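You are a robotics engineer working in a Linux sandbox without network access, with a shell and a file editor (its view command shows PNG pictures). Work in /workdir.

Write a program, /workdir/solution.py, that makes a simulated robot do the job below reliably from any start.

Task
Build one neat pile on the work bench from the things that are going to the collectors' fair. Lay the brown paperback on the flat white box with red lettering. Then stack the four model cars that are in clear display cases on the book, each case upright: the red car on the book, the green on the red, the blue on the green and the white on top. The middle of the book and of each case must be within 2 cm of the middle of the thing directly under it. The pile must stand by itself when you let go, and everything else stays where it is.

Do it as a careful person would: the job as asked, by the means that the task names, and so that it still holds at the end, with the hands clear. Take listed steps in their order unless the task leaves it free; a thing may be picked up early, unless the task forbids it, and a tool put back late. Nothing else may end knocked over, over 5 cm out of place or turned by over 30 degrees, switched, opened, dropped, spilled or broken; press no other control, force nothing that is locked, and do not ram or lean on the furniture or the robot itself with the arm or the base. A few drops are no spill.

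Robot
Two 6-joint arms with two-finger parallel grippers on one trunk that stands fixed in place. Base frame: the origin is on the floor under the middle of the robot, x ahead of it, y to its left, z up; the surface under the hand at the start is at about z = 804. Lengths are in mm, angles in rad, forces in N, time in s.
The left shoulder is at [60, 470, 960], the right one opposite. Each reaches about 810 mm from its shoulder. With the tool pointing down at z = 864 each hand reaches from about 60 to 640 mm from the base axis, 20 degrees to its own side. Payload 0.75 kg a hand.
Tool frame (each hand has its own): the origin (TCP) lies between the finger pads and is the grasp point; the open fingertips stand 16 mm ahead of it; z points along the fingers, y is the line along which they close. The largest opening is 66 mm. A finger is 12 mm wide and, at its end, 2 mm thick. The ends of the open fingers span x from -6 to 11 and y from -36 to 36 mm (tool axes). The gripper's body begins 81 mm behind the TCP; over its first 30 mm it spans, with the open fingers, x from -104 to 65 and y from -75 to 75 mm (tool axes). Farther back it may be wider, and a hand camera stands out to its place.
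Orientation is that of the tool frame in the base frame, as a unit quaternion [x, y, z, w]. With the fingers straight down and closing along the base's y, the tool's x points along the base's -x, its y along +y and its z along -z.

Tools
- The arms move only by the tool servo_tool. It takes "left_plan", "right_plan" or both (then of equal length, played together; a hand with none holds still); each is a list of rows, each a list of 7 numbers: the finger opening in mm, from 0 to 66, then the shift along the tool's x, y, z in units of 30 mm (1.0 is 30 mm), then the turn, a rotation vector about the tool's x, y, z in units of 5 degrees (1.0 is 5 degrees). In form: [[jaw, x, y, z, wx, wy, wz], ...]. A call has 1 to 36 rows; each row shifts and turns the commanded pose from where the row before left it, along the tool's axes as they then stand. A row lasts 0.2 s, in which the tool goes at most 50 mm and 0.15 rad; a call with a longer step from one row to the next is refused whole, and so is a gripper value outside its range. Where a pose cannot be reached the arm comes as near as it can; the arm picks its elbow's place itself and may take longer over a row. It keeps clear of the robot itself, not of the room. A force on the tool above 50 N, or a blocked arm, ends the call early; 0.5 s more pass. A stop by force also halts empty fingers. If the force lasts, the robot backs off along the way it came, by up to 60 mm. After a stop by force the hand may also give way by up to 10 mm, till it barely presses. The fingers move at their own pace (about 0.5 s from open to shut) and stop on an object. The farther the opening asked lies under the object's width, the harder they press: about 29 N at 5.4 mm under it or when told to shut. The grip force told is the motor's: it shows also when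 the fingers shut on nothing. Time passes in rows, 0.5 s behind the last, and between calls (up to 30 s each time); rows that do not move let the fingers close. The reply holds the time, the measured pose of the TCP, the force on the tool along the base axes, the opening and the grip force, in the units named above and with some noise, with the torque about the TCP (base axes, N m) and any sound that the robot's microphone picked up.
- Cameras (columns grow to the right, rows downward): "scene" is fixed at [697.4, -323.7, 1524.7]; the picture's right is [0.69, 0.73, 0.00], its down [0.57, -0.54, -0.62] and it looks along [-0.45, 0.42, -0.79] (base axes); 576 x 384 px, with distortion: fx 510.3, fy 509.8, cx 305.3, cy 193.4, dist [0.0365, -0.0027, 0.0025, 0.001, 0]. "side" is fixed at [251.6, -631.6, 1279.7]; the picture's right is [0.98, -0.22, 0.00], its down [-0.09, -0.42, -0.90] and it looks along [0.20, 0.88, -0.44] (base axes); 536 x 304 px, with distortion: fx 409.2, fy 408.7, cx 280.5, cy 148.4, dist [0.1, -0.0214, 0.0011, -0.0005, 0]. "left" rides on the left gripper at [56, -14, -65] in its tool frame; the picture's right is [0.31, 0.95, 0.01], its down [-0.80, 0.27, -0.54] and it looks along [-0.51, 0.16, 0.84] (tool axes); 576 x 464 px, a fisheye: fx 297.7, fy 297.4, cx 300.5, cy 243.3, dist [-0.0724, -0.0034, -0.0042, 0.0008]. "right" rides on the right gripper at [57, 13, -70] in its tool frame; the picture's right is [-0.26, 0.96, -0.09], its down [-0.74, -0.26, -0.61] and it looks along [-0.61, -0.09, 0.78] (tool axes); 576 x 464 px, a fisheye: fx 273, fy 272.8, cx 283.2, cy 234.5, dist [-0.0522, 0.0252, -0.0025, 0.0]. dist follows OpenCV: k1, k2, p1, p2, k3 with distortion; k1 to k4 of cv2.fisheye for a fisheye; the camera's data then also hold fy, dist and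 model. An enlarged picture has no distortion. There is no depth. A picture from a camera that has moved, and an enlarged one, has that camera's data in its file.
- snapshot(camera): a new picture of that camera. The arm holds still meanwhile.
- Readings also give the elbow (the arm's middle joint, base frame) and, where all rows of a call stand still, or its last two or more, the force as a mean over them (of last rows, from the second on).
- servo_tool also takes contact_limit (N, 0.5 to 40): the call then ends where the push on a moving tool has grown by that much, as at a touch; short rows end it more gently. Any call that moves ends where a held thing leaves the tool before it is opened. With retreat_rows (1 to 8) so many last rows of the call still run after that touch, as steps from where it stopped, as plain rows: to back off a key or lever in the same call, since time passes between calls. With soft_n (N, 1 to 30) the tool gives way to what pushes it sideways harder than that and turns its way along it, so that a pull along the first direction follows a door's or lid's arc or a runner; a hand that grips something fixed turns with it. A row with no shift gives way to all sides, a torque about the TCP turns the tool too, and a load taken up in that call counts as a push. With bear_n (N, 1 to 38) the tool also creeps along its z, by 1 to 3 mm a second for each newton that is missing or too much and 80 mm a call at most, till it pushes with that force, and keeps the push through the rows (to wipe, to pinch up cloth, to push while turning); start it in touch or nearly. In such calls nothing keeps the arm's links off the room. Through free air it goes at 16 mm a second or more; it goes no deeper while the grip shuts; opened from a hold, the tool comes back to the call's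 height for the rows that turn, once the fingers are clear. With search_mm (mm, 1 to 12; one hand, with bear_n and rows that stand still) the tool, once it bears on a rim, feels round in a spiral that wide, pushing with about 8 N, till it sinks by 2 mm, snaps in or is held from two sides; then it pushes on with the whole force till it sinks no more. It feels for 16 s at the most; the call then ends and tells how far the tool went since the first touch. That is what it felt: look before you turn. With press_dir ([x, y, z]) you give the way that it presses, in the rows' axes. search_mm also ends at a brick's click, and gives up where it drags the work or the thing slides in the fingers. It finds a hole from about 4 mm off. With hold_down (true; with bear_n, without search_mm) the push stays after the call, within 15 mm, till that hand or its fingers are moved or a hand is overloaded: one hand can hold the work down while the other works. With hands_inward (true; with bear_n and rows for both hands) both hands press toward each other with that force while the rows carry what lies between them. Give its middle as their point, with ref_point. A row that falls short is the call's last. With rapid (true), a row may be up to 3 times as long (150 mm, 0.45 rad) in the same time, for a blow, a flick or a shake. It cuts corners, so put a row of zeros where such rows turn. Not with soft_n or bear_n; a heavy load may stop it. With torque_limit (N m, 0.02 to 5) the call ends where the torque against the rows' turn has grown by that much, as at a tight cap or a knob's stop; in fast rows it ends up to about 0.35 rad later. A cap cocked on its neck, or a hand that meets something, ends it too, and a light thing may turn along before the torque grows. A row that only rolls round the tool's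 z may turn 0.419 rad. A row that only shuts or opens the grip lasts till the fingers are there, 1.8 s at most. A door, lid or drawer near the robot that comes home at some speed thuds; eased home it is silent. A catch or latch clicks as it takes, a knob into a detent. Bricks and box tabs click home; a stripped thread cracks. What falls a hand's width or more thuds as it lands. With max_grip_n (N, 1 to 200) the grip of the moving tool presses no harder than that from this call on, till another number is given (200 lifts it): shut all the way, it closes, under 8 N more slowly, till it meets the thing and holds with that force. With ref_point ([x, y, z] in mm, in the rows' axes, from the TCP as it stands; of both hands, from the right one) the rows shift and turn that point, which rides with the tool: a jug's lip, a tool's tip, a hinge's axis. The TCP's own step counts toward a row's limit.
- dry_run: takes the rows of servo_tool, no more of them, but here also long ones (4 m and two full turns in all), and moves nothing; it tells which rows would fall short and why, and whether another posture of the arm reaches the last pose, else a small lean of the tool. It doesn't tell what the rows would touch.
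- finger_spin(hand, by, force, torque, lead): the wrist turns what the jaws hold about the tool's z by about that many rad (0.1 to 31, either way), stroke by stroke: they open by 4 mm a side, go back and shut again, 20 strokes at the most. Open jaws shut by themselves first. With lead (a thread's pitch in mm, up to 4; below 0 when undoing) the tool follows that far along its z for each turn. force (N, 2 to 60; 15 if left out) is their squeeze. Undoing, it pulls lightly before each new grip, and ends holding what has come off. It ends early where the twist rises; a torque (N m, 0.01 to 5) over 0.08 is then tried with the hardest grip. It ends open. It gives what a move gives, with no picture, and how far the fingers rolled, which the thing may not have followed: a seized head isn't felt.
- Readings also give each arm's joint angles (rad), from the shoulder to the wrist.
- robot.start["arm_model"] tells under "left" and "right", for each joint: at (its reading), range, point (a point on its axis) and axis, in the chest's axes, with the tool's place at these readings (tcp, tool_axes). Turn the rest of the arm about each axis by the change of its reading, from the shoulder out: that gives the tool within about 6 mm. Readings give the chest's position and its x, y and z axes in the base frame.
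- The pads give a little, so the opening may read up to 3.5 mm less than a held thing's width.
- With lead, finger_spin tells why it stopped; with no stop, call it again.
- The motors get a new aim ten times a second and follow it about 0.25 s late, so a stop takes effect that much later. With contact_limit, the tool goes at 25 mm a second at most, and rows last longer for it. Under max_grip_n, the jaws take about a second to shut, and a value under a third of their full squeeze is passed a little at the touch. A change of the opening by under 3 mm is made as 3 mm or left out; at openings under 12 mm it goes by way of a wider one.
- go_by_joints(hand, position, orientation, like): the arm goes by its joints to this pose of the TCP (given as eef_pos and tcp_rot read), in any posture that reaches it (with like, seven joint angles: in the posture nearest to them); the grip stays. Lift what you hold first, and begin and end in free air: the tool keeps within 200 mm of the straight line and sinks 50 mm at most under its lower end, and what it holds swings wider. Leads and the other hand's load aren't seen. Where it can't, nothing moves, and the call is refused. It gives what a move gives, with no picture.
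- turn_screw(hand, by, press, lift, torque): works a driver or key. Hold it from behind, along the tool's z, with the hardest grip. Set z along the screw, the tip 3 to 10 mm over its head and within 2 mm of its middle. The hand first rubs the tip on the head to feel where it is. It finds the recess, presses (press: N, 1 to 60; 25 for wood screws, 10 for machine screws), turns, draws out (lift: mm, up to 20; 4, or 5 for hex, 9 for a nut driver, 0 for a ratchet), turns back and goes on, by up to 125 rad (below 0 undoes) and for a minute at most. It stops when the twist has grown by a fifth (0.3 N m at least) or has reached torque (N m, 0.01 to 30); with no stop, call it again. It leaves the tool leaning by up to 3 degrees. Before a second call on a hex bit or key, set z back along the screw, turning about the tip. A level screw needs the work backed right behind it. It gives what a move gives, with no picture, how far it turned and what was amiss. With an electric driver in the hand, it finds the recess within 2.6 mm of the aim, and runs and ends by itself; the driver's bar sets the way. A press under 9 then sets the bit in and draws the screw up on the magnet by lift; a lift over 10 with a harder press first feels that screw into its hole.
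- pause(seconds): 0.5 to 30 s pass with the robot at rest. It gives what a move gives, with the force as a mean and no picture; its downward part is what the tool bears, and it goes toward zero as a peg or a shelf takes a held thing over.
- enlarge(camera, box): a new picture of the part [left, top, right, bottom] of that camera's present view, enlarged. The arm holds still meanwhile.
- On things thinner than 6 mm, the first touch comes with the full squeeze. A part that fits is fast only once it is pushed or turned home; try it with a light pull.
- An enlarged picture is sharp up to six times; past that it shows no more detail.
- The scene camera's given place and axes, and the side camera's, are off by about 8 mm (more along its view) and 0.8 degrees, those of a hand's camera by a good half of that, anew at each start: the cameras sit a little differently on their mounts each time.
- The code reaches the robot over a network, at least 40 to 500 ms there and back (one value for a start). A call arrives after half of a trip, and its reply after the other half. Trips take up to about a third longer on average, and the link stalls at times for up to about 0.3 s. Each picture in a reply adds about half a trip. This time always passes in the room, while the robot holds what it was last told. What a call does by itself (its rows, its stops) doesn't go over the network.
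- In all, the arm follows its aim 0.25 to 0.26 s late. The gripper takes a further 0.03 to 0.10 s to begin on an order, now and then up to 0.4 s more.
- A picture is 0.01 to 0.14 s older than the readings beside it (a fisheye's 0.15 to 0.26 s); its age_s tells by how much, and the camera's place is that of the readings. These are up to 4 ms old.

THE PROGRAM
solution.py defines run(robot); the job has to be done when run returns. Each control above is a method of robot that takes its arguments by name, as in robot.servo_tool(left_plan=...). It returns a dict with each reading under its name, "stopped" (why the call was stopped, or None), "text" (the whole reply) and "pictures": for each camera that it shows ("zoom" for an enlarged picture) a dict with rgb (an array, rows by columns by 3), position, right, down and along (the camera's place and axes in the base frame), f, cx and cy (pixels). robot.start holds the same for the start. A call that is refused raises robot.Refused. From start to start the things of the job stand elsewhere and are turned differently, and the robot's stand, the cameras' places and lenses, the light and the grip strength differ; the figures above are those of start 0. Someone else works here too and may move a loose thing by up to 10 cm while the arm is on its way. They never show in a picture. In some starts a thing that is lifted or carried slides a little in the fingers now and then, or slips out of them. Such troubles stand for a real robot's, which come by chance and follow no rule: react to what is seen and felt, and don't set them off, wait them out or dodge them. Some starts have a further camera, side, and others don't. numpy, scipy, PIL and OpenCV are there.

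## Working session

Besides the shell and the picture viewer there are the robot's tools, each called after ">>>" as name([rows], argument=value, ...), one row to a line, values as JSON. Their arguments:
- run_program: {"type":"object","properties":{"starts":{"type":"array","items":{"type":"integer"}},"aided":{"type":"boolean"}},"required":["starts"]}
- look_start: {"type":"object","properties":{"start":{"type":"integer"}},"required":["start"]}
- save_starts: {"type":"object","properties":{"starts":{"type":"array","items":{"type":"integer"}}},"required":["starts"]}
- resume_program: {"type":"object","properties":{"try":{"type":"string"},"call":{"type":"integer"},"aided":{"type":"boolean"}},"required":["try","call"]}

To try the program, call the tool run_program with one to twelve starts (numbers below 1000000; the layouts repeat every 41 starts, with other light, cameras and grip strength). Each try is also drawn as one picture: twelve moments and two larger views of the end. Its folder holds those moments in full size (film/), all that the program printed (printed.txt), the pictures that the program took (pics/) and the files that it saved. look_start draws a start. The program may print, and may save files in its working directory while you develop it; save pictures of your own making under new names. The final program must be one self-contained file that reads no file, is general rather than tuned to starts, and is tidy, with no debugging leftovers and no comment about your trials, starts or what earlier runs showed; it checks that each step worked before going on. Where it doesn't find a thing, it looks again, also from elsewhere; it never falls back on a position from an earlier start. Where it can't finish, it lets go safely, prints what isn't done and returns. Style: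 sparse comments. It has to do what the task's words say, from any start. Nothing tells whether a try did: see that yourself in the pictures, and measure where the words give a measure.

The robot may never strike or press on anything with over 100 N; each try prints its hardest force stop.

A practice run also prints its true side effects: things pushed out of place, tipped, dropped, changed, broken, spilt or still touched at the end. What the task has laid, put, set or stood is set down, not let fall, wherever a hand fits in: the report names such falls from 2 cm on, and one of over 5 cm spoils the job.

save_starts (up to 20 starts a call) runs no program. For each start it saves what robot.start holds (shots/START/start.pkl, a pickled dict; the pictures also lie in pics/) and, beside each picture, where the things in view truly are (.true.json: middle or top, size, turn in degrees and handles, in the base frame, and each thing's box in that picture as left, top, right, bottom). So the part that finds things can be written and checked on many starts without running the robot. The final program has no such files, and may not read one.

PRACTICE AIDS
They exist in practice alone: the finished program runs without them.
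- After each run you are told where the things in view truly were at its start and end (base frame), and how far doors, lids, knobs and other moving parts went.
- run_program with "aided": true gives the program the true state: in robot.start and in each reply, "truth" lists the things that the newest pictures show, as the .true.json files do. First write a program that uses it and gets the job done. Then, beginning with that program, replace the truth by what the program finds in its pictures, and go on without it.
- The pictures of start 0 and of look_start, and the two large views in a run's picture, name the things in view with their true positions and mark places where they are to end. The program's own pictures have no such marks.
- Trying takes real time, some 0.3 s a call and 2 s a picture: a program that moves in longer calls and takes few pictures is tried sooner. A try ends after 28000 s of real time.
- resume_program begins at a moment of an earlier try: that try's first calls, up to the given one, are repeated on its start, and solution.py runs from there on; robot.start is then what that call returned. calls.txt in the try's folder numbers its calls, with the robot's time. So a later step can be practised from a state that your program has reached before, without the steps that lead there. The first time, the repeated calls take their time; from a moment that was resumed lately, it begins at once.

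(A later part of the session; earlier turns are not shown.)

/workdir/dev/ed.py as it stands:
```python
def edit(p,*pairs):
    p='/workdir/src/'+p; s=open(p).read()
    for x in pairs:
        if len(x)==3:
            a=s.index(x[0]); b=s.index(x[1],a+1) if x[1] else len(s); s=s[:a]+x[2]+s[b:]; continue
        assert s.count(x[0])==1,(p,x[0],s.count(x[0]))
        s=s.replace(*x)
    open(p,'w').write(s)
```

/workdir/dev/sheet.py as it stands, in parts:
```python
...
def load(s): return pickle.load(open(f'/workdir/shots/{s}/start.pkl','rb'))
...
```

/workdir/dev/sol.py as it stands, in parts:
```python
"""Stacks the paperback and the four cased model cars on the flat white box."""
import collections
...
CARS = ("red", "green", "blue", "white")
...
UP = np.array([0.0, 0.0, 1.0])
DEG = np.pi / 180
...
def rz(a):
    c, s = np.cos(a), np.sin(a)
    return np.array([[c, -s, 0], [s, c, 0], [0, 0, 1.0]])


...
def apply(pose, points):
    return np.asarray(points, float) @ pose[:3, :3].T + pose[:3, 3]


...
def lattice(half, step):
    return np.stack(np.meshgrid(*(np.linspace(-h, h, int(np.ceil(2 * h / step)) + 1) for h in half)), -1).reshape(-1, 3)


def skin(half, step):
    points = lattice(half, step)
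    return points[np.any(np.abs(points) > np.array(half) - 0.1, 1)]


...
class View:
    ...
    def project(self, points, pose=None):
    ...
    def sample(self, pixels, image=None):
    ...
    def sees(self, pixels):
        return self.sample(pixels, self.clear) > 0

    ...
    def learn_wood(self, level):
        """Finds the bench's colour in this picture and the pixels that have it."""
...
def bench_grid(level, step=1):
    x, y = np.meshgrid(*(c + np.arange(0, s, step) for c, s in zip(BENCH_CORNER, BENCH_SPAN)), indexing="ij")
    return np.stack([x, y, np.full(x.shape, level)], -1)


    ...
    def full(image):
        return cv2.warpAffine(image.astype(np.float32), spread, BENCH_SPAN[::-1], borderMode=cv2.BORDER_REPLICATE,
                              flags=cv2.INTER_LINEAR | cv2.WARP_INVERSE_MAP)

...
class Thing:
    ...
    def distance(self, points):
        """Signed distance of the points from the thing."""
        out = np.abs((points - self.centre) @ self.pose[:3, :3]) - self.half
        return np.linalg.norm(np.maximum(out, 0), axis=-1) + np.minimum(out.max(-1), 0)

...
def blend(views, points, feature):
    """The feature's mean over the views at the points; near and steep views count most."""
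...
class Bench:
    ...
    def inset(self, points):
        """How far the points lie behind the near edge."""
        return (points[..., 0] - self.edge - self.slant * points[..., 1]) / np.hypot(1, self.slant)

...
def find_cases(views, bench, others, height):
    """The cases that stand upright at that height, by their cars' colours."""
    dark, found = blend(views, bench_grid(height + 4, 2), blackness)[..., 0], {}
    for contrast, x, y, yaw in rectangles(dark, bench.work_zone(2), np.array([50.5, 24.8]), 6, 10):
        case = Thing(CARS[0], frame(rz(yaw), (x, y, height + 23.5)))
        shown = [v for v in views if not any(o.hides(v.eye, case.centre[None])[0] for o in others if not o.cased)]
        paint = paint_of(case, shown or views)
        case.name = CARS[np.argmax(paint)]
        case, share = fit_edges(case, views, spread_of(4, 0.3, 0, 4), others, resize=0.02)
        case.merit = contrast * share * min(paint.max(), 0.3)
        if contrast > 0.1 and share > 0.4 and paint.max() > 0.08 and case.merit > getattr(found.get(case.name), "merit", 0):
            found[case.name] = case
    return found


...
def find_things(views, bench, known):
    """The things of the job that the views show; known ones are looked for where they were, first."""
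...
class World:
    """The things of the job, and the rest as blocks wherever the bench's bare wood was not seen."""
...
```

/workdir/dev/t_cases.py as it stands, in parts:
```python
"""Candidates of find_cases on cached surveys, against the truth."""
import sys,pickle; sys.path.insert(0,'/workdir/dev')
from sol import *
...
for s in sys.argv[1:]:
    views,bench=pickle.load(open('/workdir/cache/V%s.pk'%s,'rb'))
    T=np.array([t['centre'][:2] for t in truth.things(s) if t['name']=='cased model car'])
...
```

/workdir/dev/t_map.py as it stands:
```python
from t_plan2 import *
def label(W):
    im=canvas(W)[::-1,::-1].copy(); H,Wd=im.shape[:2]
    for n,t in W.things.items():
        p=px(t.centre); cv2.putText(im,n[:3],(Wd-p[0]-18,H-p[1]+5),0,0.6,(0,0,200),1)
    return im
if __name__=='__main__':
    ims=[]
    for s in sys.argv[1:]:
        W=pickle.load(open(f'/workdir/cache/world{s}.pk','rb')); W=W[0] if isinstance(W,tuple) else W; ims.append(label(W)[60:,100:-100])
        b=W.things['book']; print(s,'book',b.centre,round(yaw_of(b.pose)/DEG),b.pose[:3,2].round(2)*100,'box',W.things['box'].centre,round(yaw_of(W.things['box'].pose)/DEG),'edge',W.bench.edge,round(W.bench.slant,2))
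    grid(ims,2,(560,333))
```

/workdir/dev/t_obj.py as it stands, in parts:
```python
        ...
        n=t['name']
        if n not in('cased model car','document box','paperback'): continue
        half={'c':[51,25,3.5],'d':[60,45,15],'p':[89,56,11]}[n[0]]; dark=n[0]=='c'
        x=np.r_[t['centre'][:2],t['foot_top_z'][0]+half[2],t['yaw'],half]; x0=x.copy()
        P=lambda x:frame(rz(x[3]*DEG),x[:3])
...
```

```bash
cd /workdir && cat > /tmp/e.py <<'E'
import sys; sys.path.insert(0,'/workdir/dev')
from ed import edit
edit('e_things.py',
('''        case.merit = contrast * share * min(paint.max(), 0.3)
        if contrast > 0.1 and share > 0.4 and paint.max() > 0.08 and case.merit > getattr(found.get(case.name), "merit", 0):
            found[case.name] = case
    return found
''','''        around = blend(views, apply(case.pose, skin(case.half * [1, 1, 0] + [7, 7, 0], 8) - 20 * UP), paints)
        around = around[case.distance(apply(case.pose, skin(case.half * [1, 1, 0] + [7, 7, 0], 8))) > 5].mean(0)
        if contrast > 0.1 and share > 0.45 and paint.max() > 0.08 and around[np.argmax(paint)] < 0.3:
            found.append((contrast * share ** 4 * min(paint.max(), 0.2), case))
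    return {case.name: case for _, case in sorted(found, key=lambda pair: pair[0])}
'''),
('''        around = blend(views, apply(case.pose, skin(case.half * [1, 1, 0] + [7, 7, 0], 8) - 20 * UP), paints)
        around = around[case.distance(apply(case.pose, skin(case.half * [1, 1, 0] + [7, 7, 0], 8))) > 5].mean(0)
''','''        ground = apply(case.pose, lattice((58, 32, 0), 8) - 20 * UP)
        around = blend(shown or views, ground[case.distance(ground) > 5], paints).mean(0)
'''),
('blackness)[..., 0], {}','blackness)[..., 0], []'))
E
python /tmp/e.py; ./build.sh; grep -n "def lattice" -A4 src/a_geom.py; cat > dev/t_all.py <<'E'
"""Finds the things on cached surveys (saved as cache/T<start>.pk) and compares with the truth."""
import sys,pickle; sys.path.insert(0,'/workdir/dev')
from sol import *
import truth
N={'paperback':['book'],'document box':['box'],'cased model car':CARS}
for s in sys.argv[1:]:
    views,bench=pickle.load(open('/workdir/cache/V%s.pk'%s,'rb'))
    things=find_things(views,bench,{}); pickle.dump(things,open('/workdir/cache/T%s.pk'%s,'wb'))
    D=np.array([min((things[n].centre-t['centre'] for n in N[t['name']] if n in things),key=np.linalg.norm,default=np.full(3,99.)) for t in truth.things(s) if t['name'] in N])
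    e=np.linalg.norm(D-np.median(D,0),axis=1).max()
    if e>5 or len(things)<6: print(s,len(things),round(e,1),flush=True)
E
cat > dev/t_clutter.py <<'E'
"""Clutter maps on cached surveys: false and missed area (cm2) against the truth; saves cache/world<start>.pk"""
import sys,pickle; sys.path.insert(0,'/workdir/dev')
from sol import *
import truth
for s in sys.argv[1:]:
    views,bench=pickle.load(open('/workdir/cache/V%s.pk'%s,'rb')); things=pickle.load(open('/workdir/cache/T%s.pk'%s,'rb'))
    for v in views: v.learn_wood(bench.level)
    W=World(bench,things,views,[]); pickle.dump(W,open('/workdir/cache/world%s.pk'%s,'wb'))
    G=bench_grid(bench.level,2); TT=truth.things(s); off=things['box'].centre-next(t['centre'] for t in TT if t['name']=='document box')
    zone=(bench.inset(G)>10)&(G[...,0]<640)&(np.abs(G[...,1])<400); d=np.full(G.shape[:2],99.); miss=[]
    for t in TT:
        if t['name'] in('paperback','document box','cased model car') or 'size' not in t: continue
        h=np.array(t['size'][:2])/2 if t.get('tilt',0)<20 or t.get('tilt')>160 else np.full(2,max(t['size'])/2)
        e=(np.abs((G-off-t['centre'])@rz(t['yaw']*DEG))[...,:2]-h).max(-1); d=np.minimum(d,e)
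        if t['foot_top_z'][1]+off[2]>bench.level+17 and 'wheel' not in t['name']:
            m=(e<-4)&zone&(W.hidden==0)
            if m.any() and W.across[m].max()>9: miss.append('%s:%.0f'%(t['name'].replace(' ','')[:8],W.across[m].max()))
    print('%s F%.0f'%(s,((W.across<0)&(d>25)&zone).sum()*.04),*miss,end=' | ',flush=True)
E
sed 's/.*_//' /tmp/list > cache/list; cat cache/list | OMP_NUM_THREADS=1 xargs -P2 -n3 python dev/t_all.py; cat cache/list | OMP_NUM_THREADS=1 xargs -P2 -n3 python dev/t_clutter.py
```

```text
94:def lattice(half, step):
95-    return np.stack(np.meshgrid(*(np.linspace(-h, h, int(np.ceil(2 * h / step)) + 1) for h in half)), -1).reshape(-1, 3)
96-
97-
98-def skin(half, step):
33 F55 | 40 F7 | 5 F118 | 16 F35 | 11 F0 | 2 F58 | 1 F115 | 13 F4 | 10 F0 | 15 F91 | 12 F9 partsbox:33 | 3 F17 partsbox:45 | 6 F16 | 17 F147 | 18 F6 partsbox:50 rebuilts:11 | 7 F5 | 19 F21 partsbox:56 | 9 F43 partsbox:63 | 20 F20 | 24 F9 partsbox:11 | 21 F51 | 28 F18 | 22 F40 partsbox:33 | 32 F4 | 8 F4 partsbox:39 rebuilts:18 | 25 F47 partsbox:53 | 57 F35 | 26 F6 | 98 F26 dullvanb:15 | 29 F54 dullvanb:10 partsbox:19 polishin:34 rebuilts:23 | 30 F502 | 31 F5 dullvanb:15 partsbox:53 | 34 F0 partsbox:46 rebuilts:19 | 
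```

```bash
cd /workdir && cat > /tmp/a.py <<'E'
import sys,pickle; sys.path.insert(0,'/workdir/dev')
from sol import *
np.set_printoptions(precision=2)
for s,P in ((30,[(380,250),(330,200),(400,330)]),):
    views,bench=pickle.load(open('/workdir/cache/V%s.pk'%s,'rb')); box=pickle.load(open('/workdir/cache/T%s.pk'%s,'rb'))['box']
    pts=np.array([(*p,bench.level) for p in P]+[apply(box.pose,np.array([0,35,15]))])
    for v in views:
        px=v.project(pts)
        if v.sees(px)[:3].any(): print(s,v.camera[0],v.tone,*[c.round().astype(int) if k else '-' for c,k in zip(v.sample(px),v.sees(px))])
E
python /tmp/a.py; python dev/t_map.py 17 5 1 15
```

```text
30 s [5.21 0.24 0.42] [167 107  69] [254 221 184] [203 127  91] -
30 l [5.27 0.18 0.31] [255 240 219] [254 243 227] [254 234 209] [255 255 254]
30 l [5.31 0.17 0.34] - - [255 243 218] -
30 l [5.28 0.17 0.33] [239 208 193] [255 249 238] - [255 254 255]
30 l [5.17 0.18 0.33] - - [239 214 191] [236 233 230]
30 l [5.24 0.17 0.36] [253 232 212] [253 237 222] [254 230 207] [255 253 249]
30 l [5.12 0.2  0.35] [236 217 200] [238 223 210] [237 212 188] [236 234 230]
30 r [5.01 0.06 0.33] [184 180 151] - [194 194 177] -
30 r [4.98 0.08 0.45] - [194 196 174] - [197 208 197]
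30 r [5.05 0.07 0.4 ] [197 196 168] [196 198 175] [193 192 163] [201 211 199]
17 book [482.4 155.  853. ] 89 [ -1.  -3. 100.] box [391.9  56.1 807.3] 117 edge 264.0 0.0
5 book [570.4 151.9 870.9] 84 [  8.  -1. 100.] box [365.6   7.2 823.6] 104 edge 290.0 0.1
1 book [488.9 134.7 836.5] -95 [ -4. -40.  92.] box [340.  108.2 806.3] 22 edge 276.0 0.08
15 book [494.4  90.9 864. ] 84 [ -1.  -0. 100.] box [357.1  36.6 821. ] 80 edge 284.0 0.09
```

View /workdir/view/a.png

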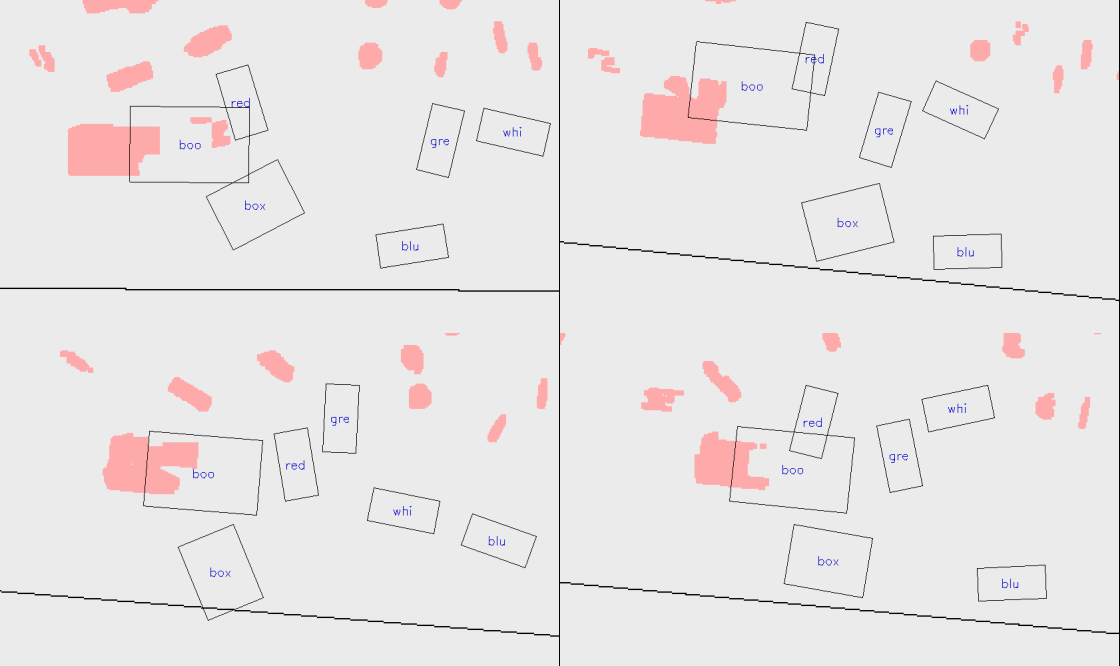

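```bash
cd /workdir && ls && wc -l src/*.py && cat build.sh && cat dev/ed.py && cat src/b_view.py
```

```text
build.sh
cache
dev
pics
runs
shots
solution.py
src
start0
view
   131 src/a_geom.py
   236 src/b_view.py
    66 src/c_edges.py
   298 src/d_arm.py
   335 src/e_things.py
   188 src/f_world.py
   437 src/g_plan.py
   118 src/h_eyes.py
   382 src/i_job.py
  2191 total
#!/bin/bash
cd /workdir; cat src/*.py dev/dbg.py > dev/sol.py; cat src/*.py | grep -v '# dbg$' > dev/final.py
def edit(p,*pairs):
    p='/workdir/src/'+p; s=open(p).read()
    for x in pairs:
        if len(x)==3:
            a=s.index(x[0]); b=s.index(x[1],a+1) if x[1] else len(s); s=s[:a]+x[2]+s[b:]; continue
        assert s.count(x[0])==1,(p,x[0],s.count(x[0]))
        s=s.replace(*x)
    open(p,'w').write(s)
# ---------------------------------------------------------------- pictures

class View:
    """A picture with its lens and the best known pose of its camera."""

    def __init__(self, picture, camera):
        self.camera = camera
        self.rgb = cv2.GaussianBlur(picture["rgb"].astype(np.float32), (0, 0), 0.6)
        self.focal = np.array([picture["f"], picture.get("fy", picture["f"])])
        self.centre = np.array([picture["cx"], picture["cy"]])
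        self.model = picture.get("model")
        self.dist = np.array(picture["dist"], float) if self.model else np.zeros(5)
        u, _, v = np.linalg.svd(np.array([picture["right"], picture["down"], picture["along"]]).T)
        self.given = frame(u @ v, picture["position"])
        self.pose = self.given
        self.clear = np.ones(self.rgb.shape[:2], np.uint8)
        if self.model == "fisheye":
            lit = (cv2.GaussianBlur(self.rgb.max(2), (0, 0), 2) > 45).astype(np.uint8)
            hull = cv2.convexHull(cv2.findNonZero(lit))
            self.clear = cv2.fillConvexPoly(np.zeros_like(lit), hull, 1)
        self.clear = cv2.erode(self.clear, np.ones((7, 7), np.uint8), borderValue=0)
        self.wood, self.features = None, {}

    @property
    def eye(self):
        return self.pose[:3, 3]

    def project(self, points, pose=None):
        pose = self.pose if pose is None else pose
        local = (np.asarray(points, float) - pose[:3, 3]) @ pose[:3, :3]
        x, y, z, k = local[..., 0], local[..., 1], local[..., 2], self.dist
        if self.model == "fisheye":
            r = np.maximum(np.hypot(x, y), 1e-9)
            t = np.arctan2(r, z)
            s = np.minimum(t, 1.4) ** 2
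            gain = t * (1 + s * (k[0] + s * (k[1] + s * (k[2] + s * k[3])))) / r
            u, v = x * gain, y * gain
        else:
            x, y = x / np.maximum(z, 1e-3), y / np.maximum(z, 1e-3)
            s = np.minimum(x * x + y * y, 1.2)
            gain = 1 + s * (k[0] + s * (k[1] + s * k[4]))
            u = x * gain + 2 * k[2] * x * y + k[3] * (s + 2 * x * x)
            v = y * gain + 2 * k[3] * x * y + k[2] * (s + 2 * y * y)
        return np.clip(np.stack([u, v], -1) * self.focal + self.centre, -1e4, 1e4)

    def rays(self, pixels):
        """Unit rays in the camera's axes."""
        flat, k = (np.asarray(pixels, float).reshape(-1, 2) - self.centre) / self.focal, self.dist
        if self.model == "fisheye":
            r = np.linalg.norm(flat, axis=1)
            t = r
            for _ in range(12):
                s = np.minimum(t, 1.4) ** 2
                t = r / (1 + s * (k[0] + s * (k[1] + s * (k[2] + s * k[3]))))
            return np.c_[unit(flat) * np.sin(t)[:, None], np.cos(t)]
        flat = cv2.undistortPoints(flat[:, None], np.eye(3), k)[:, 0]
        return unit(np.c_[flat, np.ones(len(flat))])

    def sample(self, pixels, image=None):
        image = self.rgb if image is None else image
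        flat = pixels.reshape(-1, 2).astype(np.float32)
        count = len(flat)
        flat = np.r_[flat, np.zeros((1024 - count % 1024, 2), np.float32)].reshape(-1, 1024, 2)
        mode = cv2.INTER_NEAREST if image.dtype == np.uint8 else cv2.INTER_LINEAR
        values = cv2.remap(image, flat, None, mode).reshape((-1,) + image.shape[2:])
        return values[:count].reshape(pixels.shape[:-1] + image.shape[2:])

    def sees(self, pixels):
        return self.sample(pixels, self.clear) > 0

    def blank(self, points, grow=7):
        """Marks the hull of the points as hiding what lies behind it."""
        hull = cv2.convexHull(np.round(self.project(points)).astype(np.int32))
        cv2.fillConvexPoly(self.clear, hull, 0)
        cv2.polylines(self.clear, [hull], True, 0, 2 * grow)

    def learn_wood(self, level):
        """Finds the bench's colour in this picture and the pixels that have it."""
        spots = self.project(bench_grid(level, 10)[11:].reshape(-1, 3))
        seen = tint(self.sample(spots[self.sees(spots)]))
        seen = seen[(seen[:, 2] > 0.2) & (seen[:, 0] > 3.6) & (np.abs(seen[:, 1] - 0.18) < 0.22)]
        self.tone = np.median(seen, 0) if len(seen) > 20 else np.array([5.0, 0.18, 0.5])
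        self.tint = tint(cv2.GaussianBlur(self.rgb, (0, 0), 0.8)) - self.tone.astype(np.float32)
        light, red, yellow = self.tint.transpose(2, 0, 1)
        shade = np.minimum(light, 0)
        self.wood = ((np.abs(red + 0.1 * shade) < 0.11 - 0.05 * shade) & (light > -1.1)
                     & (yellow > -0.5 * self.tone[2] - 0.15 * shade) & (yellow < 0.27 - 0.35 * shade) & (self.clear > 0)).astype(np.uint8)


def tint(rgb):
    """Log brightness, red over green and green over blue."""
    log = np.log(rgb + 10)
    return np.stack([log.mean(-1), log[..., 0] - log[..., 1], log[..., 1] - log[..., 2]], -1)


def on_level(pose, rays, level):
    way = rays @ pose[:3, :3].T
    return pose[:3, 3] + way * ((level - pose[2, 3]) / np.minimum(way[:, 2], -0.02))[:, None]


BENCH_CORNER = np.array([200.0, -500.0])
BENCH_SPAN = (560, 1040)


def bench_grid(level, step=1):
    x, y = np.meshgrid(*(c + np.arange(0, s, step) for c, s in zip(BENCH_CORNER, BENCH_SPAN)), indexing="ij")
    return np.stack([x, y, np.full(x.shape, level)], -1)


# ---------------------------------------------------------------- the bench's grain as a map

def grain(view, level):
    """The wood grain seen from straight above at 1 mm a pixel, and how much each pixel counts."""
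    points = bench_grid(level, 4)
    pixels = view.project(points)
    size = np.linalg.svd(np.stack(np.gradient(pixels, 4, axis=(0, 1)), -1), compute_uv=False)[..., 1]
    spread = np.array([[0.25, 0, 0], [0, 0.25, 0]])

    def full(image):
        return cv2.warpAffine(image.astype(np.float32), spread, BENCH_SPAN[::-1], borderMode=cv2.BORDER_REPLICATE,
                              flags=cv2.INTER_LINEAR | cv2.WARP_INVERSE_MAP)

    def blur(image, sigma):
        return cv2.GaussianBlur(image, (0, 0), sigma)

    pixels, size = full(pixels), full(size)
    wood = view.sample(pixels, view.wood & view.clear) * (size > 0.3)
    wood = cv2.erode(wood.astype(np.uint8), np.ones((7, 7), np.uint8)).astype(np.float32)
    light = view.sample(pixels, np.log(view.rgb[..., 1] + view.rgb[..., 2] + 20)) * wood
    fine = (blur(light, 1.2) / (blur(wood, 1.2) + 1e-3) - blur(light, 5) / (blur(wood, 5) + 1e-3)) * wood
    power = np.sqrt(blur(fine * fine, 10) / (blur(wood, 10) + 1e-3) + 0.004 ** 2)
    return np.clip(fine / power, -2.5, 2.5), wood * np.minimum(size, 1.5) ** 2


class GrainMap:
    PATCH = 40

    def __init__(self, level):
        self.level = level
        self.total, self.weight, self.agreed, self.pairs = np.zeros((4, *BENCH_SPAN), np.float32)

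    def add(self, view):
        image, weight = grain(view, self.level)
        self.agreed += image * weight * self.total
        self.pairs += weight * self.weight
        self.total += image * weight
        self.weight += weight

    def agreement(self):
        """Near 1 where the views show the same grain, which they do only on the bench's top."""
        return ramp(cv2.blur(self.agreed / (self.pairs + 1e-3), (5, 41)), 0.05, 0.3)

    def matches(self, view, reach):
        """Patch centres, the view's rays to them, and each patch's likeness to the map at every shift."""
        image, weight = grain(view, self.level)
        known = cv2.copyMakeBorder(self.total / (self.weight + 0.01), *[reach] * 4, cv2.BORDER_CONSTANT)
        n, spots, scores = self.PATCH, [], []
        for i, j in itertools.product(*(range(0, s - n + 1, n * 3 // 4) for s in BENCH_SPAN)):
            if np.mean((weight[i:i + n, j:j + n] > 0) & (self.weight[i:i + n, j:j + n] > 0)) > 0.35:
                window = known[i:i + n + 2 * reach, j:j + n + 2 * reach]
                scores.append(cv2.matchTemplate(window, image[i:i + n, j:j + n], cv2.TM_CCORR) / n ** 2)
                spots.append([*(BENCH_CORNER + [i, j] + (n - 1) / 2), self.level])
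        spots = np.array(spots).reshape(-1, 3)
        return spots, unit((spots - view.eye) @ view.pose[:3, :3]), np.array(scores)

    def coarse_pose(self, view, spread):
        """Searches round the view's pose, spread (mm, rad) wide, for the one that suits the map best."""
        reach = int(min(48, 6 + 2.5 * spread[0] + 800 * spread[1]))
        spots, rays, scores = self.matches(view, reach)
        if len(spots) < 6:
            return view.pose
        sigma = np.repeat(spread, 3)
        moves = np.array([on_level(nudged(view.pose, d * 0.01), rays, self.level) - spots
                          for d in np.diag(sigma)])[..., :2] * 100
        rng = np.random.default_rng(0)
        tries = rng.normal(size=(6000, 6))
        index = np.arange(len(spots))
        for width, smooth in ((0.35, 3.0), (0.2, 2.0), (0.12, 1.2), (0.06, 0.6), (0.03, 0.3), (0.0, 0.3)):
            soft = ndimage.gaussian_filter(ndimage.maximum_filter(scores, (1, int(smooth) + 1, int(smooth) + 1)),
                                           (0, smooth / 2, smooth / 2))
            cell = np.clip(np.round(np.tensordot(tries, moves, 1) + reach).astype(int), 0, 2 * reach)
            merit = soft[index, cell[..., 0], cell[..., 1]].sum(1) - 0.05 * (tries ** 2).sum(1)
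            best = tries[np.argsort(-merit)[:100]]
            mixed = best[rng.integers(100, size=(3, 3000))]
            tries = np.r_[best, mixed[0] + 0.5 * (mixed[1] - mixed[2]) * rng.random((3000, 1))
                          + width * rng.normal(size=(3000, 6)) * rng.random((3000, 1))]
        return nudged(view.pose, best[0] * sigma)

    def ties(self, view):
        """Rays of the view, the map's points that they meet, and a weight matrix for each pair."""
        reach = 5
        spots, rays, scores = self.matches(view, reach)
        found = []
        for spot, ray, score in zip(spots, rays, scores):
            away = np.hypot(*np.mgrid[1 - reach:reach, 1 - reach:reach])
            i, j = np.unravel_index(np.argmax(score[1:-1, 1:-1] - 0.004 * away ** 2), away.shape)
            near = score[i:i + 3, j:j + 3].astype(float)
            twist = (near[2, 2] + near[0, 0] - near[0, 2] - near[2, 0]) / 4
            bend = -np.array([[near[0, 1] - 2 * near[1, 1] + near[2, 1], twist],
                              [twist, near[1, 0] - 2 * near[1, 1] + near[1, 2]]])
            values, axes = np.linalg.eigh(bend)
            if near[1, 1] > 0.15 and values[1] > 0.015:
                values = np.maximum(values, 0.002)
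                slope = np.array([near[2, 1] - near[0, 1], near[1, 2] - near[1, 0]]) / 2
                shift = np.array([i, j]) + 1 - reach + axes @ np.clip(axes.T @ slope / values, -1.5, 1.5)
                found.append((ray, spot + [*shift, 0], np.sqrt(np.maximum(values - 0.004, 0) * 40)[:, None] * axes.T))
        return tuple(np.array(column) for column in zip(*found)) if len(found) >= 5 else None

    def locate(self, view, spread):
        """Corrects the view's pose by the grain; returns its ties, or None and leaves the pose."""
        guess, sigma = view.pose, np.repeat(spread, 3)
        view.pose = self.coarse_pose(view, spread)
        for _ in range(2):
            ties = self.ties(view)
            if ties is None:
                break

            def residuals(delta):
                return tie_errors(nudged(guess, delta), ties, self.level), delta / sigma

            delta, _ = least_squares(residuals, difference(guess, view.pose), sigma)
            view.pose = nudged(guess, delta)
        if ties is not None:
            good = np.linalg.norm(tie_errors(view.pose, ties, self.level).reshape(-1, 2), axis=1) < 2
            if good.sum() >= 8 and good.mean() > 0.6:
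                return tuple(column[good] for column in ties)
        view.pose = guess
        return None


def tie_errors(pose, ties, level, spots=None):
    rays, mapped, weights = ties
    miss = on_level(pose, rays, level) - (mapped if spots is None else spots)
    return np.einsum("nij,nj->ni", weights, miss[:, :2]).ravel()
```

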